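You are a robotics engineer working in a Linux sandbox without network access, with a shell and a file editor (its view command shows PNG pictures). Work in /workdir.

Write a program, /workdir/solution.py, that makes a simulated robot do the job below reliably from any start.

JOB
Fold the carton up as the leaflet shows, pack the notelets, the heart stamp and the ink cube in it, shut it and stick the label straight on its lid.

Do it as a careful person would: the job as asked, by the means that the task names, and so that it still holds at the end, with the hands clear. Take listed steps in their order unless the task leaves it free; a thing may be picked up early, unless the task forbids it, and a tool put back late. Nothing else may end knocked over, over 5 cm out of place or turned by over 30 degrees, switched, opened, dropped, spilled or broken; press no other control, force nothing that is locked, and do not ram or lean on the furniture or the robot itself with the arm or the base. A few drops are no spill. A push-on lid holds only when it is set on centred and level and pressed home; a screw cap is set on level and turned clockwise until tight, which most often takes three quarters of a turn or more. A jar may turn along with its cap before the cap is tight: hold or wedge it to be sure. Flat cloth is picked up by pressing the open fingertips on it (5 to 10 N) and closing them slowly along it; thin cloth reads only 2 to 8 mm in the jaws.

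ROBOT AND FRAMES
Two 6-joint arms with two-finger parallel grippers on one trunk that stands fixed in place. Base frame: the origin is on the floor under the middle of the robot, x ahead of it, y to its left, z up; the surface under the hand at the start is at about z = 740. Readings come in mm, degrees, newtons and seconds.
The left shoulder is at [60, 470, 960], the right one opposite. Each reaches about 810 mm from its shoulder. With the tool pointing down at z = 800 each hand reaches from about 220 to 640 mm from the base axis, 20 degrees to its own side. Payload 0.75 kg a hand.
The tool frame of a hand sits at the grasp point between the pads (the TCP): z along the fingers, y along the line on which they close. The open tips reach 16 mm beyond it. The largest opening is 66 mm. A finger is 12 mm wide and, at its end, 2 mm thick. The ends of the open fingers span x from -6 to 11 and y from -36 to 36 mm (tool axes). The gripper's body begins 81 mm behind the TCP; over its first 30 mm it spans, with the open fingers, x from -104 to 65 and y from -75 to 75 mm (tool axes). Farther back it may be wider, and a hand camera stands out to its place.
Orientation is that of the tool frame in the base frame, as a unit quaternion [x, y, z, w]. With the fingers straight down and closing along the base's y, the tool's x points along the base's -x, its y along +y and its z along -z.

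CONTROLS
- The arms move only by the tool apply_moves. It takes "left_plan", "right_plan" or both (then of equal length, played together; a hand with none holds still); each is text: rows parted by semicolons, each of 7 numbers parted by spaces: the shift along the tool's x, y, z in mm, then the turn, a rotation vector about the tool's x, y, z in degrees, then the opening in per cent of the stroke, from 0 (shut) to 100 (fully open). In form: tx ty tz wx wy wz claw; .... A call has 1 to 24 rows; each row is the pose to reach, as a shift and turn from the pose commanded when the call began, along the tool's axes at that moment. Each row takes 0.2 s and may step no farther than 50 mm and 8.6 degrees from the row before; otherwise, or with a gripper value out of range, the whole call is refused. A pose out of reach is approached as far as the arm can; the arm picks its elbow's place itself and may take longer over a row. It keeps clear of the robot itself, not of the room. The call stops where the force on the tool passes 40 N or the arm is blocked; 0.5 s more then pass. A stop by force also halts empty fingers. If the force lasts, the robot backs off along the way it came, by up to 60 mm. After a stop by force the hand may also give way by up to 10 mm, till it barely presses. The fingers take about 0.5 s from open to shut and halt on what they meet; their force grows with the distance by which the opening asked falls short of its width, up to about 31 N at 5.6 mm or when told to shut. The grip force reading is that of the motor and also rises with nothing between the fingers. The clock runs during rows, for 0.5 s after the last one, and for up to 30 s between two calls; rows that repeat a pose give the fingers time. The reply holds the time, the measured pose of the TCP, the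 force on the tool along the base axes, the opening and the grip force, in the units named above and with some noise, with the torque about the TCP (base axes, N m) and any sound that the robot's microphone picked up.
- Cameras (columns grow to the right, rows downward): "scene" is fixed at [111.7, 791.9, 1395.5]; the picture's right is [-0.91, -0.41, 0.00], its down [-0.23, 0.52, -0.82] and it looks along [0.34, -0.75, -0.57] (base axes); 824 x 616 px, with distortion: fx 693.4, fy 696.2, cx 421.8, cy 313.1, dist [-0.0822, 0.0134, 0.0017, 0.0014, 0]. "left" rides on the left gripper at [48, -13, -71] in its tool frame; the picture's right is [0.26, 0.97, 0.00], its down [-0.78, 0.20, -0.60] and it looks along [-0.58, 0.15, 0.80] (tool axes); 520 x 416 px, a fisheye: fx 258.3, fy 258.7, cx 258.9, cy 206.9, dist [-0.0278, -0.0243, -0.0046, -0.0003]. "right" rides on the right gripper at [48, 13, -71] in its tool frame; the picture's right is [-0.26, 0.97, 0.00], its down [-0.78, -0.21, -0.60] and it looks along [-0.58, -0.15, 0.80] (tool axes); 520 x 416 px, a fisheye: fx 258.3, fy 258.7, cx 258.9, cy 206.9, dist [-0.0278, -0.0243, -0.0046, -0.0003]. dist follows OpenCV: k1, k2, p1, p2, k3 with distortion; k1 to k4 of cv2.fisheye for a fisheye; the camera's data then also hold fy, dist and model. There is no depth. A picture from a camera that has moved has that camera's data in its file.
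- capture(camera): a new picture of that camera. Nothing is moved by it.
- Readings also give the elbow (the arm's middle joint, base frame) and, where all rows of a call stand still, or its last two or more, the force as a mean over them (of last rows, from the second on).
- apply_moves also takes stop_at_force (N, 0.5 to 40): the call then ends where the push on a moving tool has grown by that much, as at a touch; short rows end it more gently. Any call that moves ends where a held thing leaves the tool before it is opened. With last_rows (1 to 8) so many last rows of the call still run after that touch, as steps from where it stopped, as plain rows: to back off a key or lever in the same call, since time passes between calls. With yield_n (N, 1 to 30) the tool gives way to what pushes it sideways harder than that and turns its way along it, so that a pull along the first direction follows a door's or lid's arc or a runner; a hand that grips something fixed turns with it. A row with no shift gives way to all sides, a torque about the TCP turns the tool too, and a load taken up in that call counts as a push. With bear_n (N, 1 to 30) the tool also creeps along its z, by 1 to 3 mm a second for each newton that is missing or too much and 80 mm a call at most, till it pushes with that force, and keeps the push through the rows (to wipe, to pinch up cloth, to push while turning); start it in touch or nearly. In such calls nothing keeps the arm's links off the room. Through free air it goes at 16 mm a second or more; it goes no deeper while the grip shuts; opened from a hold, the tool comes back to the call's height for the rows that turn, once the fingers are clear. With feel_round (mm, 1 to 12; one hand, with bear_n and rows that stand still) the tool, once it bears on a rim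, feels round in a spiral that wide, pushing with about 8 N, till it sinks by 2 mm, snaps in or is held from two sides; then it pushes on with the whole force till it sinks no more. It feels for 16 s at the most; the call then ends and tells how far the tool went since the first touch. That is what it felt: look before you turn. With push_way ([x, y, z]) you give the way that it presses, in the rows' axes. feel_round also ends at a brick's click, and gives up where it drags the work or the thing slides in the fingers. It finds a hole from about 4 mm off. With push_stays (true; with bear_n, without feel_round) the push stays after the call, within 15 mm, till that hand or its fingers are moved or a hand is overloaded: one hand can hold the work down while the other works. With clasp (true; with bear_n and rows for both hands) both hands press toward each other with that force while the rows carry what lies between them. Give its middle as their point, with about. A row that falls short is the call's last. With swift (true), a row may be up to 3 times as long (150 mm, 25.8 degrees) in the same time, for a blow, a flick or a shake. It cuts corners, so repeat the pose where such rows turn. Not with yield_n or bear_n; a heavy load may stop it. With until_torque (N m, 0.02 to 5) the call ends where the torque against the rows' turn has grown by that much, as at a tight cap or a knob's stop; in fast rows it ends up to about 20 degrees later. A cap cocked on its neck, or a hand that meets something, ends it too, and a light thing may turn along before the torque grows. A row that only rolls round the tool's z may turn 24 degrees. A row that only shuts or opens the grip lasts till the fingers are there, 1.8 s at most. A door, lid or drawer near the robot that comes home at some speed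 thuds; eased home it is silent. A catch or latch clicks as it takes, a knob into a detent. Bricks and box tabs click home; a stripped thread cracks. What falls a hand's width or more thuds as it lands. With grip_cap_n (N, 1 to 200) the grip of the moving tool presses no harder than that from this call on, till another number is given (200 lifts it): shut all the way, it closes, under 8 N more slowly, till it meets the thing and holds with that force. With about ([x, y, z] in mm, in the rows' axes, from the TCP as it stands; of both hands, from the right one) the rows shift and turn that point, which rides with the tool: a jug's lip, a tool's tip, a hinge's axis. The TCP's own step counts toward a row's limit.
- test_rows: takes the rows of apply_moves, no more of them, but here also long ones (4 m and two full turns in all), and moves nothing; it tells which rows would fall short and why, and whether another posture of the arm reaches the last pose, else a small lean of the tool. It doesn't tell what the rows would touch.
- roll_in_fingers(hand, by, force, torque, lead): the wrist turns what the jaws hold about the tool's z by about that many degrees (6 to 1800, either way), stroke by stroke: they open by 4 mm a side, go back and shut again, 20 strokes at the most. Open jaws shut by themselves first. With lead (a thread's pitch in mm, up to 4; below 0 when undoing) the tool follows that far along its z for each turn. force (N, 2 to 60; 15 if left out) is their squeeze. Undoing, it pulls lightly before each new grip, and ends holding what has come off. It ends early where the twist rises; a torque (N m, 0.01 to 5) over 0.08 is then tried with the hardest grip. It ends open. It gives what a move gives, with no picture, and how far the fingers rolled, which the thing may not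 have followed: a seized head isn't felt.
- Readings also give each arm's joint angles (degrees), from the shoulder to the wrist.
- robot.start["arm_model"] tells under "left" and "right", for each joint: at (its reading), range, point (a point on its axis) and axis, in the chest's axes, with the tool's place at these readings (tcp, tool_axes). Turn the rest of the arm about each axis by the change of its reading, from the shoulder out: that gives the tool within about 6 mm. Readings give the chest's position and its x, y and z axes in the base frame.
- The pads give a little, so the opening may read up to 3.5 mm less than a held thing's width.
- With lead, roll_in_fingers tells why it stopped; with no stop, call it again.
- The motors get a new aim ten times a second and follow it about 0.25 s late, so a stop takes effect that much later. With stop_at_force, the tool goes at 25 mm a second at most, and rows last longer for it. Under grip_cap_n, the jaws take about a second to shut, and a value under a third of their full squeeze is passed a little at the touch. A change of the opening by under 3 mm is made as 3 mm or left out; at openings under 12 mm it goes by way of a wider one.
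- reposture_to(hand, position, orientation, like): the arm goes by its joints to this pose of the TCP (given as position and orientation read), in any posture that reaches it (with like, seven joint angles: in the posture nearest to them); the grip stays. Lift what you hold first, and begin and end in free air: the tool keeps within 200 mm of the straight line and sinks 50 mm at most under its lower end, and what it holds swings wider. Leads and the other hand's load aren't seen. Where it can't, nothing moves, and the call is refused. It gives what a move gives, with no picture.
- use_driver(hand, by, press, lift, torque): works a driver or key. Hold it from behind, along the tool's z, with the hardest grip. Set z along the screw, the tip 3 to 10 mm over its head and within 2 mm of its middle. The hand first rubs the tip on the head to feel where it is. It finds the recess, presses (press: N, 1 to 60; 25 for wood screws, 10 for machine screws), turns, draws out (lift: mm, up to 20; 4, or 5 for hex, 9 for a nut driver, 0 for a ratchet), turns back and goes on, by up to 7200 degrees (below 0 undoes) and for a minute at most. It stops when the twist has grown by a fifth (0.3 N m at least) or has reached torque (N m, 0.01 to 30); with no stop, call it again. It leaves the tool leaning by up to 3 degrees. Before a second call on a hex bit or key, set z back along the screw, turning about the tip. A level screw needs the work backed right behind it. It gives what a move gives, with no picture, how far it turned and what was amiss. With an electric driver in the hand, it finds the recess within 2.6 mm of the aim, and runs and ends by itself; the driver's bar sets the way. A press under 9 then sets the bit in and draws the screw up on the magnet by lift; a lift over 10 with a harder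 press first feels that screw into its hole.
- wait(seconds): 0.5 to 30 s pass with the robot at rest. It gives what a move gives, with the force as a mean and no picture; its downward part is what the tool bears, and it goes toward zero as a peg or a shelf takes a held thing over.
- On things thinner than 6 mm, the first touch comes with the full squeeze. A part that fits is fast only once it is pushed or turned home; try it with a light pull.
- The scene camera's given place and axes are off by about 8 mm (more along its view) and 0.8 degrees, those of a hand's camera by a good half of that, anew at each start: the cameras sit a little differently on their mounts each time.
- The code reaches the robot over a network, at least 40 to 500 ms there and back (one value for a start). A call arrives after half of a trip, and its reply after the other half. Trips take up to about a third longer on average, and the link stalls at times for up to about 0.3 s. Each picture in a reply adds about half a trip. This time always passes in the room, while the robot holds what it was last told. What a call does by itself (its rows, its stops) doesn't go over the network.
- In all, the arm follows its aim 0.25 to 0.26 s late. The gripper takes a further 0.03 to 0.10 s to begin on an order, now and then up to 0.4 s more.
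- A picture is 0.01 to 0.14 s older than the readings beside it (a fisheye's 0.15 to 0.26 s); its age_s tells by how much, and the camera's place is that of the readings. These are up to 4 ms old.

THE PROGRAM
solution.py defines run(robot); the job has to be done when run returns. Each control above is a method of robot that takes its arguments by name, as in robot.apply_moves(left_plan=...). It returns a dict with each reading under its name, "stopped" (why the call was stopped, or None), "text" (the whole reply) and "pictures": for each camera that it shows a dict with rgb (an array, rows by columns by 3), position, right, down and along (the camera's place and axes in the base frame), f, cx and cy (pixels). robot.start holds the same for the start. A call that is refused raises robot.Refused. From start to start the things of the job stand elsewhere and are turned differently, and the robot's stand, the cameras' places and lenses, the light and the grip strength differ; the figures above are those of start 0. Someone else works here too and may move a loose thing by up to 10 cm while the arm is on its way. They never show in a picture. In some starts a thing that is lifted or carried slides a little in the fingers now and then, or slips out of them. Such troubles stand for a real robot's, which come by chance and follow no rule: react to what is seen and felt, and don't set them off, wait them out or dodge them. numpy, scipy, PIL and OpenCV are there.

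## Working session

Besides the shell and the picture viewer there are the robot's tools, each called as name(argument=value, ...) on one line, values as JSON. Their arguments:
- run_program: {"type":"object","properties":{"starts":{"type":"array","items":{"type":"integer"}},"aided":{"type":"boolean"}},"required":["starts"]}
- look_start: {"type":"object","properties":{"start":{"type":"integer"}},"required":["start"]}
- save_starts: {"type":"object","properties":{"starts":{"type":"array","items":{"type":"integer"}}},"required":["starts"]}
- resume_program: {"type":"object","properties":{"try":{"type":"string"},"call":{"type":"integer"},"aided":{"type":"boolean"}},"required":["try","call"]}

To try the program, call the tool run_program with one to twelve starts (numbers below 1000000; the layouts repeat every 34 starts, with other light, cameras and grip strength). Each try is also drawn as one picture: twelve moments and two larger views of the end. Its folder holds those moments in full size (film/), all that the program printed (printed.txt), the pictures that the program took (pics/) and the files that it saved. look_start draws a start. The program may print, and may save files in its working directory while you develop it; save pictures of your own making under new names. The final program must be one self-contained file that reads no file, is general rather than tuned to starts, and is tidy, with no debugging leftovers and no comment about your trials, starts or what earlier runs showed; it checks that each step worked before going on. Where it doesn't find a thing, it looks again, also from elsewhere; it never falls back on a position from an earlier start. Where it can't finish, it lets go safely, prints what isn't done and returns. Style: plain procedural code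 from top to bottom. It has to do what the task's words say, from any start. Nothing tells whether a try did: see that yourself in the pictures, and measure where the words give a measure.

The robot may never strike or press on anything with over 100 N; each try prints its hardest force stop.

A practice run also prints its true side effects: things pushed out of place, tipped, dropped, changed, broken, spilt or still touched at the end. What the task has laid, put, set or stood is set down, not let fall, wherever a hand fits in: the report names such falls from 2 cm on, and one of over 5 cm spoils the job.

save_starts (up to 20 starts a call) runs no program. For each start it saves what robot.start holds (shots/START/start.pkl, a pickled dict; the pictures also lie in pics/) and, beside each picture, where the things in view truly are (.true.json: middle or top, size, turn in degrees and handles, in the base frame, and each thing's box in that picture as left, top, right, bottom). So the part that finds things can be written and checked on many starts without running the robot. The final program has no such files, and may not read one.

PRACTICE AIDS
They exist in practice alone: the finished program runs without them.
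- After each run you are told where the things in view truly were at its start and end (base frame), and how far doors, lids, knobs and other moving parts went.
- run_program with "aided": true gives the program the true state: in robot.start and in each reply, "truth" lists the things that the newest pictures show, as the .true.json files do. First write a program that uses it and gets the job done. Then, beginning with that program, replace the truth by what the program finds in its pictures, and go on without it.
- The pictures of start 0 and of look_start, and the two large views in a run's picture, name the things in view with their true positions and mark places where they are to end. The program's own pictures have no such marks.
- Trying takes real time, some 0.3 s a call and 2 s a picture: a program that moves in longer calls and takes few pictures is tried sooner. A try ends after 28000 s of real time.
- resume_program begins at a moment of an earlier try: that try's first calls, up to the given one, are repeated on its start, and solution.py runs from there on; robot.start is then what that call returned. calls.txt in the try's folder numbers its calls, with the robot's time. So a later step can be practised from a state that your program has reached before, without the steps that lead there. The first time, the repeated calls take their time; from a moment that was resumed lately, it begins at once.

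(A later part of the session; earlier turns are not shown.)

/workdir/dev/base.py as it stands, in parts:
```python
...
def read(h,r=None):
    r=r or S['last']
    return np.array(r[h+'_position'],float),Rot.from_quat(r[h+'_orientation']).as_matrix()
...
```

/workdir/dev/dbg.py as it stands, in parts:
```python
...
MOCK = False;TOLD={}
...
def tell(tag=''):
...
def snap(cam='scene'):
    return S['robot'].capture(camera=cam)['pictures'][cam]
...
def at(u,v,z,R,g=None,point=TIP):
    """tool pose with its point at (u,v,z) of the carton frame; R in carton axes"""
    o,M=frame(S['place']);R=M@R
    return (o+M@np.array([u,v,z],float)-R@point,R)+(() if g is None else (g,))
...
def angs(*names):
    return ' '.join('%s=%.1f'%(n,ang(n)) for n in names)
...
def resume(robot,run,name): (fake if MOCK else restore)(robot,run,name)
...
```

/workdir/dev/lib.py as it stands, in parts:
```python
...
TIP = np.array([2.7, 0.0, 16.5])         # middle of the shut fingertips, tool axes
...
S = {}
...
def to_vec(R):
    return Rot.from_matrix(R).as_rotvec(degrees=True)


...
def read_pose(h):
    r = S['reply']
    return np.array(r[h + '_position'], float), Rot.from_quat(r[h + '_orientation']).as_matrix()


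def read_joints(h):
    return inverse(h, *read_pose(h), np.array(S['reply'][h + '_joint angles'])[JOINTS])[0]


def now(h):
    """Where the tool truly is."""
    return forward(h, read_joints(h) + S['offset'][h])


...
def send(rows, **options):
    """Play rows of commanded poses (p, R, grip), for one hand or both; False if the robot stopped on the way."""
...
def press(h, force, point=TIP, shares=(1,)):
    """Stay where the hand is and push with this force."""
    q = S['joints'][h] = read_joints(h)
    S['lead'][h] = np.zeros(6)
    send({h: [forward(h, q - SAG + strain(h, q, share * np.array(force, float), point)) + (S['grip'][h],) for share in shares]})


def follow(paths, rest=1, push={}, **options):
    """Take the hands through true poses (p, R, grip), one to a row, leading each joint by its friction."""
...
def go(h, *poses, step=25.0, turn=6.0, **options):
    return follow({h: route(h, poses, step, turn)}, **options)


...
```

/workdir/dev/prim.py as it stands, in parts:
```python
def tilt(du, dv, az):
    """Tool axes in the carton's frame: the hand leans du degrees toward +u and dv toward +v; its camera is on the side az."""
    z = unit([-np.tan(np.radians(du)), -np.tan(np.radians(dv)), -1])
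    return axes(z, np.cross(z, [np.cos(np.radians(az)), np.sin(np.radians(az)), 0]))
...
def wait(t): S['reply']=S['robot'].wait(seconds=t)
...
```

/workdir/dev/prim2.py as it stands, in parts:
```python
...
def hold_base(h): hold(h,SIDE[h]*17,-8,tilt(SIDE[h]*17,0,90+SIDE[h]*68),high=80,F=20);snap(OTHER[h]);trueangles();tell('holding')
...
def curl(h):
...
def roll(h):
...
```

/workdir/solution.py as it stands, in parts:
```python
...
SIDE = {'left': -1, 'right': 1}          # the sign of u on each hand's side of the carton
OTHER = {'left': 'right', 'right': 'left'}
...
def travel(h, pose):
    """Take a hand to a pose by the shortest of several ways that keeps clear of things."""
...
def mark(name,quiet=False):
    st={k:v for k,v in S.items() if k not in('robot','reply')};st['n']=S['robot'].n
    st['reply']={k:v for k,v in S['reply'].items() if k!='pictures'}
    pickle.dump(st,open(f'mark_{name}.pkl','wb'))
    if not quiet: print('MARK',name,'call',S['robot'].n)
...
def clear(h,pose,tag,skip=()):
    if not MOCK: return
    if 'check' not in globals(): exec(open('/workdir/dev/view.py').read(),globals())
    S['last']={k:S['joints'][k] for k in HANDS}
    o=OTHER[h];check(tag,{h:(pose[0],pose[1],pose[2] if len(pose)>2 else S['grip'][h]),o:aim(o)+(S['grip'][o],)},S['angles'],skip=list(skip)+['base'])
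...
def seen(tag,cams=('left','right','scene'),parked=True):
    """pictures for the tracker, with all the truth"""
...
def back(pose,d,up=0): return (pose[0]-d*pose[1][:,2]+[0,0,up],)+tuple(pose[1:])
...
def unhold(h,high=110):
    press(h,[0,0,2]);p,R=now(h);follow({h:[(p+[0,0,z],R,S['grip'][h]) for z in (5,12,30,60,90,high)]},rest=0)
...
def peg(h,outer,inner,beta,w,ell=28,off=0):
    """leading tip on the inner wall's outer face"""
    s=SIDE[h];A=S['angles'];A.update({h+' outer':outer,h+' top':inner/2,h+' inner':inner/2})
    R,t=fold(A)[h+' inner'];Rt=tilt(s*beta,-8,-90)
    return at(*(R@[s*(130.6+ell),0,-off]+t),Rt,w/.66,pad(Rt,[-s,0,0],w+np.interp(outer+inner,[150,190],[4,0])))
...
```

```bash
cd /workdir; for r in 025 026 027 028 038 039 040; do echo == $r; grep -E "[RL](top|in)=" runs/${r}_start11/printed.txt | grep -v "^   " | sed -E 's/\| \[[0-9 ]+\] -?[0-9]+ t[0-9]+ //; s/ e\[[^]]*\]//g; s/ (F|B|[LR][fb]e|lid|[LR]wing)=-?[0-9]+//g' | cut -c1-130; done
```

```text
== 025
[203] pinched | Rin=11 | R[159.3   1.5  90.3] w66
[212] shut | Rin=31 Rout=8 Rtop=12 | L[-14.1  -0.6   3.1] w0 R[145.9  -2.9  29.2] w1
[216] held | Rin=6 Rout=91 Rtop=-1 | L[-14.3  -0.7   2.9] w0 R[72.9 -3.  79.7] w1
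[219] free | Rin=13 Rtop=1 | L[-15.2  -0.    2.9] w0
[229] peg [88. 40. 25. 38. 28.] | Rin=20 Rtop=6 | L[-84.2  22.7  27.3] w1 R[78.9  0.9 71.8] w38
[230] peg [90. 90. 22. 39. 30.] | Rin=34 Rtop=45 | L[-84.3  22.6  27.3] w1 R[61.3  1.8 51.4] w38
[231] peg [ 90. 120.  18.  36.  33.] | Rin=44 Rtop=70 | L[-84.2  22.6  27.3] w1 R[58.5  1.5 36.2] w35
[232] peg [ 90. 145.  12.  26.  36.] | Rin=74 | L[-84.4  22.3  27.3] w1 R[60.7  1.1 24.6] w26
[233] peg [ 90. 165.   6.  14.  36.] | Rin=103 Rout=89 Rtop=67 | L[-84.7  22.3  27.2] w1 R[67.4  1.3 18.8] w13
[235] shut | Rin=109 Rtop=72 | L[-85.3  22.5  27.3] w1 R[70.2  6.1 23. ] w6
== 026
[225] shut | Rin=13 | L[-82.7  41.3  35.5] w1
[230] peg [88. 40. 25. 38. 28.] | Rin=92 Rtop=12 | L[-85.1  20.1  25.2] w1 R[80.7  1.2 71.4] w38
[231] peg [90. 90. 22. 39. 30.] | Rin=110 | L[-85.2  20.2  25.5] w1 R[56.1  1.8 59.2] w37
[232] peg [ 90. 120.  18.  36.  33.] | Rtop=10 | L[-86.3  20.7  25.2] w1 R[48.   2.3 57.9] w37
[234] peg [ 90. 165.   6.  14.  36.] | Rin=156 Rout=28 | L[-86.2  20.6  25.3] w1 R[68.1  1.4 18.4] w16
[236] shut | Rin=150 Rout=11 Rtop=6 | L[-86.7  20.8  25.3] w1 R[75.9  5.9 20.7] w1
[246] push | Rin=153 Rtop=2 | L[-23.9 -51.7  41.3] w0 R[85.5  3.8 16.6] w0
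[253] full | Rin=155 | L[-35.2 -26.6  41.6] w0 R[84.5  9.7 15.2] w0
== 027
[225] shut | Rin=13 | L[-83.   40.8  34.9] w1
[233] peg [88. 40.] | Rin=22 Rout=90 Rtop=8 | L[-84.9  21.3  26.7] w1 R[79.5  0.2 71.2] w38
[234] peg [90. 90.] | Rin=34 Rtop=49 | L[-84.9  21.3  26.7] w1 R[61.2  1.  51.2] w38
[236] peg [ 90. 120.] | Rtop=81 | L[-85.   21.3  26.7] w1 R[59.1  1.4 35.4] w35
[237] peg [ 90. 145.] | Rin=59 Rtop=85 | L[-85.8  22.1  26.6] w1 R[62.1  2.9 24.5] w25
[238] peg [ 90. 165.] | Rin=84 | L[-87.4  23.2  26.9] w1 R[65.9 -0.3 18.9] w14
[239] shut | Rin=108 Rtop=72 | L[-86.1  22.3  26.7] w1 R[72.2  5.6 22.6] w6
[258] open | Rin=98 Rtop=67 | [410  -3 742] -106 t1 | JOINTS [ 49.  29. 112.  74.  13.  72.] [ 53.  30. 112.  75.  15.  70.] L[-46
== 028
[232] peg | Rin=77 Rout=89 Rtop=85 | L[-86.4  22.6  26.8] w1 R[66.4  1.2 20.4] w17
[234] 14 | Rin=92 Rtop=80 | L[-85.9  22.   26.5] w1 R[72.5  9.3 20.4] w13
[238] slid | Rin=97 Rtop=77 | L[-86.2  22.   26.5] w1 R[72.  10.4 14. ] w12
[240] cap 10 | Rin=104 | L[-86.2  22.   26.6] w1 R[74.  10.2 11. ] w8
[242] slid | Rin=99 Rtop=82 | L[-86.2  21.9  26.6] w1 R[74.   9.9  9. ] w8
== 038
[247] pinched | Rin=10 | L[-16.5  -1.2   0.9] w0 R[153.5   0.8  90.8] w66
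[251] curled | Rin=30 Rout=16 Rtop=12 | L[-16.6  -1.2   0.9] w0 R[122.4   0.5  41.6] w40
[253] shut | Rin=38 Rout=14 | L[-16.3  -2.    0.8] w0 R[137.8  -1.7  33.8] w1
[256] held | Rin=9 Rout=90 Rtop=0 | L[-16.1  -2.3   1.2] w0 R[72.  -2.6 76.7] w1
[260] free | Rin=12 | L[-15.5  -3.6   0.7] w0 R[163.6   0.4  91.9] w20
[281] pinched | Lin=11 | L[-153.6    1.1   90.9] w66 R[15.2 -1.1  1.6] w0
[285] curled | Lin=31 Lout=16 Ltop=13 | L[-122.2    0.5   41.2] w40 R[15.4 -1.2  1.4] w0
[287] shut | Lin=37 | L[-136.5   -2.8   32.2] w1 R[15.3 -1.7  1.7] w0
[290] held | Lin=10 Lout=90 Ltop=-0 | L[-71.3  -1.3  74.6] w1 R[16.  -1.9  2.1] w0
[301] peg [88. 40.] | Lin=24 Lout=90 Ltop=8 | L[-81.6   1.3  67.3] w38 R[16.  -0.6  1.5] w0
[303] peg [90. 90.] | Lin=35 Ltop=48 | L[-62.1   1.9  50. ] w38 R[16.1 -0.6  1.5] w0
[305] peg [ 90. 120.] | Ltop=77 | L[-60.    2.   35.3] w35 R[16.1 -0.6  1.5] w0
[307] peg [ 90. 145.] | Lin=40 Ltop=102 | L[-64.2   4.3  24.4] w25 R[16.2 -0.7  1.5] w0
[311] 160 | Lin=54 | L[-63.1   1.2  21.3] w19
[312] upright | Lin=58 | L[-72.6   0.1  25.7] w16
[314] shut | Lin=62 | L[-71.7   0.8  26.1] w14
[316] slid | Lin=68 Ltop=95 | L[-71.8   1.   18.3] w15
[318] slid | Lin=63 Ltop=100 | L[-71.7   0.7  14.4] w17
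[322] open | Lin=54 Lout=88 Ltop=90 | L[-71.1  -8.   74.5] w26
[328] l_in | Lin=36 Lout=52 Ltop=60 |
== 039
[311] upright | Lin=63 Lout=89 Ltop=100 Rin=12 | L[-69.7   0.2  23.2] w14
[313] shut | Lin=70 Ltop=95 | L[-69.6   0.6  23.8] w13
[315] slid | Lin=75 Ltop=90 | L[-69.    0.8  23.1] w13
[317] slid | Lin=77 | L[-68.9   0.9  23.2] w12
[321] open | Lin=44 Lout=52 Ltop=60 | L[-69.3  -7.5  81.1] w39
== 040
[304] holding | Rin=12 Rout=44 | R[ 22.4 -12.3   1.9] w0
[306] under | Lin=11 Lout=47 | L[-158.     0.1   48.4] w38 R[ 23.1 -12.6   1.8] w0
[308] peg [88. 40.] | Lin=23 Lout=90 Ltop=7 | L[-81.7   0.5  67.4] w38 R[ 23.1 -12.6   1.8] w0
[310] peg [90. 90.] | Lin=36 Ltop=46 | L[-63.8   1.8  50.2] w38 R[ 23.3 -12.7   1.8] w0
[312] peg [ 90. 113.] | Ltop=72 | L[-58.5   2.7  37.8] w35 R[ 23.8 -12.7   1.7] w0
[314] peg [ 90. 145.] | Ltop=101 | L[-63.3   2.3  27.1] w25 R[ 24.  -12.8   1.7] w0
[316] peg [ 90. 165.] | Lin=54 | L[-69.2  -0.1  26.7] w20 R[ 24.  -13.    1.7] w0
[318] upright | Lin=62 | L[-69.4  -0.3  27.5] w13 R[ 24.  -13.    1.7] w0
[320] shut | Lin=68 Ltop=96 | L[-69.4  -0.3  27.5] w12 R[ 24.1 -13.    1.6] w0
[322] slid | Lin=75 Ltop=90 | L[-68.4   0.2  27.2] w11 R[ 24.6 -12.7   1.6] w0
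[328] open | Lin=42 Lout=52 | L[-69.1  -8.8  85.6] w40 R[ 24.3 -12.6   2.3] w0
[337] l_in | Ltop=56 |
```

```bash
cd /workdir/dev; cat > e22.py <<'E'
def run(robot):
    resume(robot,'040_start11',318);A=S['angles'];h='left';s=-1
    def st(tag): snap(h);tell(tag);print('     ',angs('Lout','Ltop','Lin'),'gf',S['reply'][h+'_grip_force'],S['reply'][h+'_width'],S['reply'][h+'_ft_force'])
    R=tilt(0,-8,-90)
    go(h,at(s*70.5,0,24,R,15/.66),step=4,rest=2);st('ready')
    for w,z in ((11.5,28),(8.4,32),(8.4,36)):
        follow({h:[at(s*(76.4-w/2),0,z-d,R,w/.66) for d in (3,2,1,0)]},push={h:([0,0,5],TIP)});st('up')
    go(h,at(s*73.2,0,36,R,5/.66),step=4,rest=3);st('light')
    w=3
    send({h:[S['command'][h]+(w/.66,)]*4});st('shut')
    p,Rn=now(h)
    for F,ds in ((10,(2,4,5,6)),(18,(7,8,9,10)),(24,(11,12,13,14))):
        follow({h:[(p-[0,0,d],Rn,w/.66) for d in ds]},push={h:([0,0,-F],TIP)});st('slid')
    press(h,[0,0,0]);send({h:[S['command'][h]+(60,)]*3});st('eased')
E
./b e22.py 11 2
```

```text
      Lout=-0.0 Ltop=-0.0 Lin=-0.0 gf 0.0 39.6 [-0.1, -0.1, 0.9]
start 11 time 22 calls 21
```

resume_program(try="040_start11", call=318, aided=true)

```text
start 11: the program ran to its end; ended at 595 s after 21 calls; force stops 0; side effects: none; picture: runs/043_start11/film.png
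truly, at the start (base frame, mm): carton middle [362.0, 33.0, 741.0], turned -90.0 degrees; notelets middle [407.0, -319.0, 755.0], turned -87.0 degrees; carton inside top [366.0, 33.0, 742.0], turned -90.0 degrees; heart stamp middle [497.0, -330.0, 757.0], turned -98.0 degrees; ink cube middle [577.0, -316.0, 755.0], turned -85.0 degrees; label middle [378.0, 384.0, 815.0], turned -123.0 degrees; carton left outer wall middle [362.0, 134.0, 741.0], turned to -0.0 degrees (shut 90.0, open 0.0); carton left front ear middle [292.0, 126.0, 741.0], turned to -0.0 degrees (shut 90.0, open 0.0); carton left wall top middle [362.0, 162.0, 741.0], turned to -0.0 degrees (shut 90.0, open 0.0); carton front wall middle [291.0, 33.0, 741.0], turned to 0.0 degrees (shut 90.0, open 0.0); carton left inner wall middle [362.0, 188.0, 741.0], turned to -0.0 degrees (shut 90.0, open 0.0); carton left back ear middle [431.0, 126.0, 741.0], turned to 0.0 degrees (shut 90.0, open 0.0); carton back wall middle [433.0, 33.0, 741.0], turned to -0.0 degrees (shut 90.0, open 0.0); carton right front ear middle [292.0, -60.0, 741.0], turned to -0.0 degrees (shut 90.0, open 0.0); carton left lid wing middle [504.0, 119.0, 741.0], turned to 0.0 degrees (shut 90.0, open 0.0); carton right outer wall middle [362.0, -68.0, 741.0], turned to -0.0 degrees (shut 90.0, open 0.0)
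truly, at the end (base frame, mm): carton middle [340.0, 9.0, 741.0], turned -90.0 degrees; notelets middle [407.0, -319.0, 755.0], turned -87.0 degrees; carton inside top [344.0, 9.0, 742.0], turned -90.0 degrees; heart stamp middle [497.0, -330.0, 757.0], turned -98.0 degrees; ink cube middle [577.0, -316.0, 755.0], turned -85.0 degrees; label middle [378.0, 384.0, 815.0], turned -123.0 degrees; carton left wall top middle [339.0, 83.0, 791.0], turned to 95.4 degrees (shut 90.0, open 0.0); carton left outer wall middle [339.0, 85.0, 766.0], turned to 89.5 degrees (shut 90.0, open 0.0); carton left inner wall middle [339.0, 80.0, 766.0], turned to 83.8 degrees (shut 90.0, open 0.0); carton left back ear middle [366.0, 83.0, 765.0], turned to 89.3 degrees (shut 90.0, open 0.0); carton left front ear middle [312.0, 83.0, 765.0], turned to 89.3 degrees (shut 90.0, open 0.0); carton front wall middle [293.0, 9.0, 766.0], turned to 88.0 degrees (shut 90.0, open 0.0); carton right front ear middle [313.0, -66.0, 765.0], turned to 84.1 degrees (shut 90.0, open 0.0); carton right back ear middle [367.0, -65.0, 765.0], turned to 86.4 degrees (shut 90.0, open 0.0); carton right outer wall middle [340.0, -85.0, 758.0], turned to 43.8 degrees (shut 90.0, open 0.0); carton back wall middle [386.0, 10.0, 766.0], turned to 88.1 degrees (shut 90.0, open 0.0)
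truly, parts that move: carton left outer wall turns from 90 (shut) to 0 (open) degrees: -0 at the start, -0 to 90.5 on the way, 89.5 at the end; carton left front ear turns from 90 (shut) to 0 (open) degrees: -0 at the start, -0 to 90.2 on the way, 89.3 at the end; carton left wall top turns from 90 (shut) to 0 (open) degrees: -0 at the start, -0 to 100.1 on the way, 95.4 at the end; carton front wall turns from 90 (shut) to 0 (open) degrees: 0 at the start, 0 to 88 on the way, 88 at the end; carton left inner wall turns from 90 (shut) to 0 (open) degrees: -0 at the start, -0 to 107.5 on the way, 83.8 at the end; carton left back ear turns from 90 (shut) to 0 (open) degrees: 0 at the start, 0 to 90.4 on the way, 89.3 at the end; carton back wall turns from 90 (shut) to 0 (open) degrees: -0 at the start, -0 to 88.8 on the way, 88.1 at the end; carton right front ear turns from 90 (shut) to 0 (open) degrees: -0 at the start, -0 to 84.1 on the way, 84.1 at the end
[320] ready | B=88 F=86 Lbe=89 Lfe=89 Lin=60 Lout=89 Ltop=100 Rbe=86 Rfe=84 Rout=44 | [339   9 741] -90 t0 | L[-68.4   0.   26.8] e[2.1 0.  2.8] w15 R[ 24.  -13.    1.5] e[ 4.2 -2.9 -3.4] w0
      Lout=89.1 Ltop=99.8 Lin=60.0 gf 1.2 15.0 [-5.5, 6.9, 2.5]
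[322] up | Lin=69 Ltop=95 | [339   9 741] -90 t0 | L[-69.    0.1  27.8] e[ 1.7  0.1 -0.2] w13 R[ 24.1 -13.    1.7] e[ 4.4 -2.9 -3.2] w0
      Lout=89.1 Ltop=95.1 Lin=69.2 gf 6.1 12.6 [2.8, -4.8, -11.0]
   NOTE 323 stopped in row 5 (left hand) the held thing left the tool; the commanded pose is now the measured one
HALT left stopped in row 5 (left hand): the held thing left the tool; the commanded pose is now the measured one []
[324] up | Lin=97 Ltop=73 | [340   8 741] -90 t0 | L[-70.5   1.2  35.4] e[-0.  0. -0.] w10 R[ 25.3 -12.3   2. ] e[ 5.5 -2.3 -2.9] w0
      Lout=89.0 Ltop=72.8 Lin=96.7 gf 1.1 9.5 [-0.5, 1.0, 0.9]
[326] up | Ltop=76 | [340   8 742] -90 t1 | L[-70.6   1.1  37.9] e[1.6 1.1 1.9] w8 R[ 25.2 -12.3   2.3] e[ 5.4 -2.3 -2.6] w0
      Lout=89.6 Ltop=75.7 Lin=96.3 gf 1.4 8.5 [4.0, -6.6, -7.6]
[328] light | Lin=108 Ltop=73 | [339   8 741] -90 t0 | L[-72.    0.1  36.9] e[1.2 0.1 0.9] w6 R[ 25.  -12.3   2.5] e[ 5.3 -2.3 -2.4] w0
      Lout=89.7 Ltop=72.8 Lin=107.5 gf 4.4 6.1 [6.4, -9.2, -0.1]
[330] shut |  | [339   9 741] -90 t0 | L[-72.3  -0.1  36.9] e[ 0.9 -0.1  0.9] w5 R[ 25.  -12.3   2.5] e[ 5.3 -2.3 -2.4] w0
      Lout=89.7 Ltop=72.8 Lin=107.5 gf 18.1 5.4 [4.6, -9.2, 0.5]
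   NOTE 331 heard click
[332] slid | Lin=85 Ltop=96 | [339   9 741] -90 t0 | L[-71.8   0.   34.8] e[0.5 0.1 3.9] w6 R[ 25.  -12.2   2.5] e[ 5.3 -2.2 -2.4] w0
      Lout=90.4 Ltop=95.8 Lin=84.7 gf 18.8 5.8 [-1.0, 0.9, 23.2]
[334] slid | F=88 | [339   9 741] -90 t0 | L[-72.5   0.1  30. ] e[-0.2  0.2  3.1] w6 R[ 24.9 -12.2   2.5] e[ 5.2 -2.2 -2.4] w0
      Lout=89.5 Ltop=96.8 Lin=83.7 gf 18.9 5.8 [-2.1, 1.8, 26.0]
[336] slid |  | [339   9 741] -90 t0 | L[-72.6  -0.1  22.2] e[-0.3 -0.  -0.7] w6 R[ 24.7 -12.1   2.8] e[ 5.  -2.1 -2.1] w0
      Lout=89.5 Ltop=96.8 Lin=83.7 gf 18.6 5.8 [3.6, -5.7, 25.6]
[339] eased |  | [340   9 741] -90 t0 | L[-72.7  -0.3  21.9] e[-0.1 -0.2 -0.3] w40 R[ 24.7 -12.1   2.8] e[ 5.  -2.1 -2.1] w0
      Lout=89.5 Ltop=95.4 Lin=83.8 gf 0.0 39.8 [1.5, -1.4, -1.6]
```

```bash
cd /workdir; dev/log 043_start11 | head -12
```

```text
[320] ready | B=88 F=86 Lbe=89 Lfe=89 Lin=60 Lout=89 Ltop=100 Rbe=86 Rfe=84 Rout=44 | [339   9 741] -90 t0 | L[-68.4   0.   26.8] e[2.1 0.  2.8] w15
      Lout=89.1 Ltop=99.8 Lin=60.0 gf 1.2 15.0 [-5.5, 6.9, 2.5]
[322] up | Lin=69 Ltop=95 | [339   9 741] -90 t0 | L[-69.    0.1  27.8] e[ 1.7  0.1 -0.2] w13
      Lout=89.1 Ltop=95.1 Lin=69.2 gf 6.1 12.6 [2.8, -4.8, -11.0]
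   NOTE 323 stopped in row 5 (left hand) the held thing left the tool; the commanded pose is now the measured one
HALT left stopped in row 5 (left hand): the held thing left the tool; the commanded pose is now the measured one []
[324] up | Lin=97 Ltop=73 | [340   8 741] -90 t0 | L[-70.5   1.2  35.4] e[-0.  0. -0.] w10
      Lout=89.0 Ltop=72.8 Lin=96.7 gf 1.1 9.5 [-0.5, 1.0, 0.9]
[326] up | Ltop=76 | [340   8 742] -90 t1 | L[-70.6   1.1  37.9] e[1.6 1.1 1.9] w8
      Lout=89.6 Ltop=75.7 Lin=96.3 gf 1.4 8.5 [4.0, -6.6, -7.6]
[328] light | Lin=108 Ltop=73 | [339   8 741] -90 t0 | L[-72.    0.1  36.9] e[1.2 0.1 0.9] w6
      Lout=89.7 Ltop=72.8 Lin=107.5 gf 4.4 6.1 [6.4, -9.2, -0.1]
```

```bash
cd /workdir; ls runs/038_start11 | grep -v mark_; grep -n -A16 "^def curl" runs/038_start11/solution.py | tail -20; grep -n -A22 "^def roll" runs/040_start11/solution.py | tail -26
```

```text
calls.txt
film
film.png
pics
printed.txt
seen_l_in.pkl
seen_l_up.pkl
seen_r_up.pkl
solution.py
926:def curl(h):
927-    s=SIDE[h];c=h[0].upper();A=S['angles'];keys=[h+' outer',h+' top',h+' inner'];G=(s*156,0)
928-    def pose(u,z,lean,w=40):
929-        R=tilt(s*lean,0,-90);return at(s*u,0,z,R,w/.66,pad(R,[s,0,0],w))
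930-    travel(h,pose(192,60,8));go(h,pose(192,12,8),step=25,rest=0)
931-    A.update(zip(keys,(8,11,48)));flip=choose(keys[2],A,G,0,-90)
932-    go(h,pose(189,2,9),pose(177,2,9),pose(166,20,12),pose(151,36,16),pose(143,39,19),clamped(keys[2],A,G,0,flip,40),step=6,rest=0);clear(h,aim(h),'curled');snap(h);tell('curled')
933-    follow({h:[clamped(keys[2],A,G,0,flip,x) for x in (32,24,16,8,0)]},grip_cap_n=14,rest=3);snap(h);tell('shut')
934-    drive(h,keys[2],keys,[(8,11,48,0),(45,8,22,0),(93,3,4,0)],G,flip,rest=0);snap(h)
935-    wait(3);tell('held')
936-    drive(h,keys[2],keys,[(93,3,4,0),(41,3,6,0)],G,flip,turn=8)
937-    p,R=aim(h);go(h,(p,R,30),rest=2,grip_cap_n=200);go(h,back((p,R),45),rest=0);A.update(zip(keys,(45,2,10)));snap(h);tell('free')
938-def lift_side(h):
939-    c=h[0].upper()
940-    for i in range(3):
941-        pinch(h,(SIDE[h]*181,6),(-SIDE[h],0),53,28,[c+'top',c+'in'],-90)
942-        if MOCK or not ang(c+'in')+ang(c+'top')<8: break
851-
852-def let_go(h,d=70,w=30):
--
946:def roll(h):
947-    s=SIDE[h];c=h[0].upper();A=S['angles'];o,i=A[h+' outer'],A[h+' top']+A[h+' inner']
948-    a=peg(h,o,i,32,38,off=16)
949-    travel(h,back(a,15,40));go(h,a,step=15,rest=0);clear(h,a,'under');tell('under')
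950-    M=np.array([(o,i,32,38,24),(88,40,25,38,24),(90,90,22,39,29),(90,113,18,36,35),(90,145,12,27,32),(90,165,5,19,28)],float)
951-    for a,b in zip(M,M[1:]):
952-        path=[peg(h,*(a+t*(b-a))) for t in np.arange(1,7)/6]
953-        follow({h:path},rest=0);clear(h,path[-1],'peg');snap(h);tell('peg %s'%b[:2])
954-    latch(h)
955-def latch(h):
956-    s=SIDE[h];c=h[0].upper();A=S['angles']
957-    R=tilt(0,-8,-90)
958-    go(h,at(s*72,0,25,R,12/.66),step=2,rest=0);snap(h);tell('upright')
959-    send({h:[S['command'][h]+(4.5/.66,)]*4},grip_cap_n=200);snap(h);tell('shut');print(S['reply'][h+'_grip_force'],S['reply'][h+'_width'])
960-    p,R=now(h)
961-    for F,ds in((10,(2,4,6,8)),(18,(10,12,13,14))):
962-        follow({h:[(p-[0,0,d],R,4.5/.66) for d in ds]},push={h:([0,0,-F],TIP)});snap(h);tell('slid');print(S['reply'][h+'_grip_force'],S['reply'][h+'_width'])
963-    press(h,[0,0,0]);send({h:[S['command'][h]+(60,)]*3});go(h,back(now(h),60),rest=0);A.update({h+' top':88,h+' inner':92});snap(h);tell('open')
964-    unhold(OTHER[h],70)
965-def run(robot):
966-    resume(robot,'038_start11','up');A=S['angles']
967-    unhold('right',70);hold_base('right');roll('left');seen('l_in');must(A['left top']>80)
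968-    hold_base('left');roll('right');seen('r_in');mark('rolled')
```

```bash
cd /workdir/dev; python3 - <<'E'
s=open('prim2.py').read()
a=s.index('def curl(h):');b=s.index('def lift_side')
old=open('/workdir/runs/038_start11/solution.py').read()
i=old.rindex('def curl(h):');j=old.index('def lift_side',i)
s=s[:a]+old[i:j]+s[b:]
a=s.index('def roll(h):')
s=s[:a]+'''def roll(h):
    s=SIDE[h];c=h[0].upper();A=S['angles'];o,i=A[h+' outer'],A[h+' top']+A[h+' inner']
    a=peg(h,o,i,32,38,off=16)
    travel(h,back(a,15,40));go(h,a,step=15,rest=0);clear(h,a,'under');tell('under')
    M=np.array([(o,i,32,38,26),(88,40,25,38,26),(90,90,22,39,29),(90,113,18,36,33),(90,145,12,27,32),(90,160,6,19,30)],float)
    follow({h:[peg(h,*(a+t*(b-a))) for a,b in zip(M,M[1:]) for t in np.arange(1,5)/4]},rest=0);snap(h);tell('pegged')
    latch(h)
def latch(h):
    s=SIDE[h];c=h[0].upper();A=S['angles'];R=tilt(0,-8,-90)
    def st(tag): snap(h);tell(tag);print('     ',angs(c+'out',c+'top',c+'in'),'gf',S['reply'][h+'_grip_force'],S['reply'][h+'_width'],S['reply'][h+'_ft_force'])
    go(h,at(s*69.5,0,25,R,15/.66),step=4,rest=1);st('ready')
    for w,z in ((11.5,29),(8.4,33),(8.4,36)):
        follow({h:[at(s*(76.4-w/2),0,z-d,R,w/.66) for d in (3,2,1,0)]},push={h:([0,0,5],TIP)});st('up')
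    go(h,at(s*73.2,0,35,R,3/.66),step=4,rest=4);st('shut')
    for F in (6,10,14,18,22,26):
        press(h,[0,0,-F],shares=(1,1));heard=S['reply'].get('heard');st('push %d'%F)
        if heard: break
    press(h,[0,0,5],shares=(.5,1));st('pull')
    press(h,[0,0,0]);send({h:[S['command'][h]+(60,)]*3});go(h,back(now(h),55),rest=0);A.update({h+' top':90,h+' inner':90,h+' outer':90});st('open')
    unhold(OTHER[h],70)
'''
open('prim2.py','w').write(s)
E
cat > e22.py <<'E'
def run(robot):
    resume(robot,'043_start11',339);A=S['angles'];h='left';s=-1
    go(h,back(now(h),60),rest=0);A.update({h+' top':90,h+' inner':90,h+' outer':90});unhold('right',70)
    seen('l_in');hold_base('left');roll('right');seen('r_in');mark('rolled')
E
./b e22.py 11 2
```

```text
MARK rolled call 396
start 11 time 83 calls 57
```

resume_program(try="043_start11", call=339, aided=true)

```text
start 11: the program ran to its end; ended at 673 s after 57 calls; force stops 0; side effects: none; picture: runs/044_start11/film.png
truly, at the start (base frame, mm): carton middle [362.0, 33.0, 741.0], turned -90.0 degrees; notelets middle [407.0, -319.0, 755.0], turned -87.0 degrees; carton inside top [366.0, 33.0, 742.0], turned -90.0 degrees; heart stamp middle [497.0, -330.0, 757.0], turned -98.0 degrees; ink cube middle [577.0, -316.0, 755.0], turned -85.0 degrees; label middle [378.0, 384.0, 815.0], turned -123.0 degrees; carton left outer wall middle [362.0, 134.0, 741.0], turned to -0.0 degrees (shut 90.0, open 0.0); carton left front ear middle [292.0, 126.0, 741.0], turned to -0.0 degrees (shut 90.0, open 0.0); carton left wall top middle [362.0, 162.0, 741.0], turned to -0.0 degrees (shut 90.0, open 0.0); carton front wall middle [291.0, 33.0, 741.0], turned to 0.0 degrees (shut 90.0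, open 0.0); carton left inner wall middle [362.0, 188.0, 741.0], turned to -0.0 degrees (shut 90.0, open 0.0); carton left back ear middle [431.0, 126.0, 741.0], turned to 0.0 degrees (shut 90.0, open 0.0); carton back wall middle [433.0, 33.0, 741.0], turned to -0.0 degrees (shut 90.0, open 0.0); carton right front ear middle [292.0, -60.0, 741.0], turned to -0.0 degrees (shut 90.0, open 0.0); carton left lid wing middle [504.0, 119.0, 741.0], turned to 0.0 degrees (shut 90.0, open 0.0); carton right outer wall middle [362.0, -68.0, 741.0], turned to -0.0 degrees (shut 90.0, open 0.0)
truly, at the end (base frame, mm): carton middle [340.0, 12.0, 741.0], turned -89.0 degrees; notelets middle [407.0, -319.0, 755.0], turned -87.0 degrees; carton inside top [344.0, 12.0, 742.0], turned -89.0 degrees; heart stamp middle [497.0, -330.0, 757.0], turned -98.0 degrees; ink cube middle [577.0, -316.0, 755.0], turned -85.0 degrees; label middle [378.0, 384.0, 815.0], turned -123.0 degrees; carton right inner wall middle [342.0, -98.0, 808.0], turned to -29.7 degrees (shut 90.0, open 0.0); carton right wall top middle [342.0, -95.0, 782.0], turned to 59.5 degrees (shut 90.0, open 0.0); carton right lid wing middle [418.0, -73.0, 826.0], turned to 3.4 degrees (shut 90.0, open 0.0); carton left lid wing middle [416.0, 99.0, 826.0], turned to -0.4 degrees (shut 90.0, open 0.0); carton left wall top middle [339.0, 86.0, 791.0], turned to 95.3 degrees (shut 90.0, open 0.0); carton right outer wall middle [341.0, -80.0, 761.0], turned to 51.0 degrees (shut 90.0, open 0.0); carton right front ear middle [314.0, -64.0, 765.0], turned to 85.3 degrees (shut 90.0, open 0.0); carton right back ear middle [368.0, -62.0, 765.0], turned to 86.6 degrees (shut 90.0, open 0.0); carton left outer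 wall middle [339.0, 88.0, 766.0], turned to 89.5 degrees (shut 90.0, open 0.0); carton left inner wall middle [339.0, 83.0, 766.0], turned to 83.9 degrees (shut 90.0, open 0.0)
truly, parts that move: carton left outer wall turns from 90 (shut) to 0 (open) degrees: -0 at the start, -0 to 90.4 on the way, 89.5 at the end; carton left front ear turns from 90 (shut) to 0 (open) degrees: -0 at the start, -0 to 89.8 on the way, 89.3 at the end; carton left wall top turns from 90 (shut) to 0 (open) degrees: -0 at the start, -0 to 100.1 on the way, 95.3 at the end; carton front wall turns from 90 (shut) to 0 (open) degrees: 0 at the start, 0 to 88.3 on the way, 88.3 at the end; carton left inner wall turns from 90 (shut) to 0 (open) degrees: -0 at the start, -0 to 107.5 on the way, 83.9 at the end; carton left back ear turns from 90 (shut) to 0 (open) degrees: 0 at the start, 0 to 89.3 on the way, 89.3 at the end; carton back wall turns from 90 (shut) to 0 (open) degrees: -0 at the start, -0 to 88.3 on the way, 88.3 at the end; carton right front ear turns from 90 (shut) to 0 (open) degrees: -0 at the start, -0 to 85.3 on the way, 85.3 at the end

      Rout=73.3 Rtop=115.8 Rin=-56.5 gf 27.8 13.9 [0.4, 1.3, 5.8]
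[367] up | Rin=-53 Rtop=107 | [339  10 741] -90 t0 | L[-21.2  -9.9   1.1] e[-3.2 -0.4 -2. ] w0 JOINTS [ 59.  33.  87. -10.  48.  63.] [ 59.  38.  87. -10.  50.  63.] R[57.1  9.8 74.8] e[-15.1   9.8  38.8] w12
      Rout=74.4 Rtop=107.1 Rin=-53.4 gf 21.4 12.2 [2.6, 4.0, 6.1]
[369] shut | Rin=-62 Rout=69 Rtop=122 | [339  10 741] -90 t0 | L[-21.3  -9.9   1. ] e[-3.3 -0.4 -2.1] w0 JOINTS [ 59.  33.  88. -10.  48.  62.] [ 59.  38.  88. -10.  50.  63.] R[60.5  9.8 72.5] e[-12.7   9.8  37.5] w12
      Rout=69.2 Rtop=121.7 Rin=-61.6 gf 21.6 12.2 [2.3, 1.0, 11.7]
[371] push 6 | Rout=91 Rtop=76 | [339  11 741] -90 t0 | L[-21.6  -9.8   1.1] e[-3.6 -0.4 -2. ] w0 R[56.3 10.1 87.1] e[-4.1  0.4 14.7] w5
      Rout=90.6 Rtop=76.0 Rin=-62.0 gf 13.6 5.1 [0.6, 3.2, 3.2]
[373] push 10 | Rin=-48 Rtop=59 | [339  11 741] -90 t0 | L[-21.6 -10.    1.1] e[-3.6 -0.5 -2. ] w0 R[59.1 10.2 88.8] e[2.8 0.1 1.7] w5
      Rout=90.6 Rtop=59.1 Rin=-48.1 gf 12.2 4.8 [4.8, 8.5, -2.6]
[375] push 14 | Rtop=55 | [339  11 741] -90 t0 | L[-21.7 -10.    1.1] e[-3.7 -0.5 -2. ] w0 R[62.7 10.1 89.5] e[ 3.6 -0.1  0.7] w4
      Rout=90.5 Rtop=55.4 Rin=-49.5 gf 5.7 4.1 [4.2, 8.4, 0.2]
[377] push 18 | Rin=-51 Rout=88 | [339  11 741] -90 t0 | L[-21.7 -10.    1.1] e[-3.7 -0.5 -2. ] w0 R[66.6 10.3 89.7] e[3.9 0.1 0.2] w4
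      Rout=88.1 Rtop=57.3 Rin=-51.4 gf 4.7 3.7 [5.1, 8.2, 3.8]
[379] push 22 | Rout=72 Rtop=81 | [339  11 741] -90 t0 | L[-21.7 -10.    1.1] e[-3.8 -0.6 -2. ] w0 R[75.7 10.4 85.5] e[ 9.1  0.1 -4.2] w4
      Rout=72.1 Rtop=80.7 Rin=-52.6 gf 12.2 4.4 [2.1, 1.8, 4.7]
[381] push 26 | Rin=-49 Rout=55 Rtop=97 | [339  12 741] -90 t0 | L[-21.7  -9.8   1.1] e[-3.8 -0.4 -1.9] w0 R[87.  10.3 78.7] e[11.4 -0.1 -6.9] w5
      Rout=55.1 Rtop=97.4 Rin=-49.4 gf 12.9 4.8 [1.3, 0.9, 5.1]
   NOTE 382 stopped in row 2 (right hand) the held thing left the tool; the commanded pose is now the measured one
HALT right stopped in row 2 (right hand): the held thing left the tool; the commanded pose is now the measured one []
[383] pull | Rin=-33 Rout=83 Rtop=38 | [340  12 741] -89 t0 | L[-21.9  -9.5   1.4] e[-4.  -0.1 -1.7] w0 R[77.  13.4 93.5] e[0. 0. 0.] w3
      Rout=82.8 Rtop=37.9 Rin=-33.2 gf 2.1 3.1 [-2.1, -4.0, 0.5]
[387] open | Rbe=87 Rin=-30 | [340  12 741] -89 t0 | L[-21.8  -9.5   1.7] e[-3.9 -0.1 -1.4] w0
      Rout=nan Rtop=nan Rin=-29.7 gf 0.0 39.8 [2.9, 4.3, -3.2]
[396] r_in | Rout=51 Rtop=60 | [340  12 741] -89 t0 |
MARK rolled call 396
```

```bash
cd /workdir; dev/log 044_start11 | head -14
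```

```text
[349] l_in | Lbe=89 Lfe=89 Lin=84 Lout=90 Ltop=95 Rfe=84 Rin=12 Rwing=3 Rout=44 | [340   9 741] -90 t0 |
[355] holding | B=88 F=88 lid=-40 Rbe=86 | [339   9 741] -90 t0 |
[357] under |  | [339  10 741] -90 t0 | JOINTS [ 39.  20. 127.  84.  20. -38.] [ 39.  21. 127.  73.  19. -29.] R[150.9   8.7  60.8] e[-11.5   8.7  19.
[359] pegged | Rbe=89 Rin=-52 Rout=89 Rtop=102 | [339  10 741] -90 t0 | JOINTS [59. 33. 91. -6. 38. 61.] [58. 37. 92. -6. 40. 61.] R[42.1 10.  66.8] e
[361] ready | Rin=-58 Rout=74 Rtop=130 | [339  10 741] -90 t0 | JOINTS [ 59.  35.  87. -11.  47.  63.] [ 59.  39.  87. -10.  49.  64.] R[53.7  9.8 61.
      Rout=73.5 Rtop=129.7 Rin=-57.9 gf 23.2 22.4 [-6.0, -10.6, 16.0]
[363] up | Rin=-49 Rtop=115 | [339  10 741] -90 t0 | JOINTS [ 59.  34.  87. -10.  48.  63.] [ 59.  39.  87. -10.  49.  64.] R[54.1  9.6 67.4] e[-16.5 
      Rout=72.9 Rtop=115.0 Rin=-48.9 gf 19.7 18.0 [-0.1, 0.8, 4.8]
[365] up | Rin=-56 | [339  10 741] -90 t0 | JOINTS [ 59.  34.  87. -10.  48.  63.] [ 59.  38.  87. -10.  50.  64.] R[56.2  9.9 71.4] e[-16.    9.9  38
      Rout=73.3 Rtop=115.8 Rin=-56.5 gf 27.8 13.9 [0.4, 1.3, 5.8]
[367] up | Rin=-53 Rtop=107 | [339  10 741] -90 t0 | JOINTS [ 59.  33.  87. -10.  48.  63.] [ 59.  38.  87. -10.  50.  63.] R[57.1  9.8 74.8] e[-15.1 
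      Rout=74.4 Rtop=107.1 Rin=-53.4 gf 21.4 12.2 [2.6, 4.0, 6.1]
[369] shut | Rin=-62 Rout=69 Rtop=122 | [339  10 741] -90 t0 | JOINTS [ 59.  33.  88. -10.  48.  62.] [ 59.  38.  88. -10.  50.  63.] R[60.5  9.8 72.5
      Rout=69.2 Rtop=121.7 Rin=-61.6 gf 21.6 12.2 [2.3, 1.0, 11.7]
```

```bash
cd /workdir; dev/log 044_start11 3 4 250; tail -62 runs/044_start11/calls.txt | sed -n 15,28p | cut -c1-700; ls runs/044_start11/pics | grep png | tr '\n' ' '
```

```text
[357] under |  | [339  10 741] -90 t0 | JOINTS [ 39.  20. 127.  84.  20. -38.] [ 39.  21. 127.  73.  19. -29.] R[150.9   8.7  60.8] e[-11.5   8.7  19.3] w38
[359] pegged | Rbe=89 Rin=-52 Rout=89 Rtop=102 | [339  10 741] -90 t0 | JOINTS [59. 33. 91. -6. 38. 61.] [58. 37. 92. -6. 40. 61.] R[42.1 10.  66.8] e[-27.3  10.   44.1] w25
349 612.4 s capture
350 618.0 s apply_moves
351 619.8 s apply_moves
352 621.0 s apply_moves
353 622.0 s apply_moves
354 623.4 s apply_moves
355 623.5 s capture
356 627.1 s apply_moves
357 628.6 s apply_moves
358 633.8 s apply_moves
359 633.9 s capture
360 635.2 s apply_moves
361 635.3 s capture
362 637.2 s apply_moves
393_left.png 402_left.png 403_right.png 404_scene.png 410_right.png 414_right.png 416_right.png 418_right.png 420_right.png 422_right.png 424_right.png 426_right.png 429_right.png 431_right.png 433_right.png 435_right.png 437_right.png 439_right.png 443_right.png 450_left.png 451_right.png 452_scene.png 
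```

View /workdir/runs/044_start11/film.png

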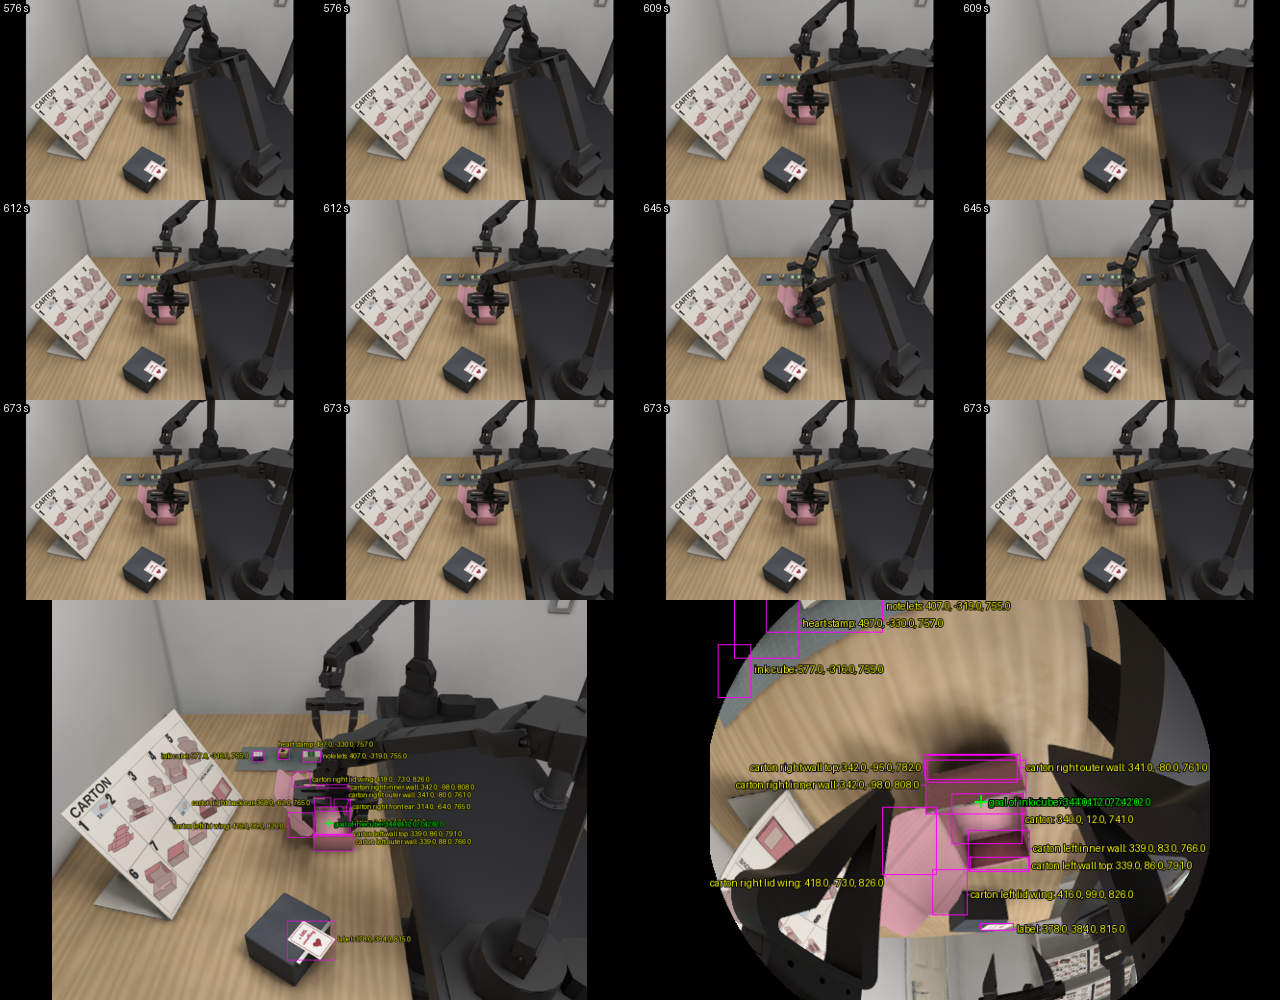

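```bash
cd /workdir/dev; cat > e23.py <<'E'
def run(robot):
    resume(robot,'044_start11',355);A=S['angles'];h='right';s=1
    def st(tag):
        p,R=read_pose(h);c,Rc=S['command'][h]
        print(tag,'dev',p-c,to_vec(Rc.T@R),'q',read_joints(h),'want',S['joints'][h],'lead',S['lead'][h],S['trim'][h])
    st('begin')
    o,i=A[h+' outer'],A[h+' top']+A[h+' inner']
    a=peg(h,o,i,32,38,off=16)
    travel(h,back(a,15,40));st('travel');print(S['reply']['text'])
    print(S['robot'].log[-1][2])
    wait(1);st('wait')
    go(h,a,step=15,rest=0);st('go');print(S['reply']['text'][:300])
    wait(1);st('wait')
    if MOCK: return
    c,Rc=S['command'][h]
    S['reply']=S['robot'].reposture_to(hand=h,position=list(c),orientation=list(Rot.from_matrix(Rc).as_quat()),like=S['reply'][h+'_joint angles']);st('reposture');print(S['reply']['text'][:400])
    send({h:[S['command'][h]+(60,)]*2});st('same')
E
./b e23.py 11 1
```

```text
start 11 time 7 calls 4
```

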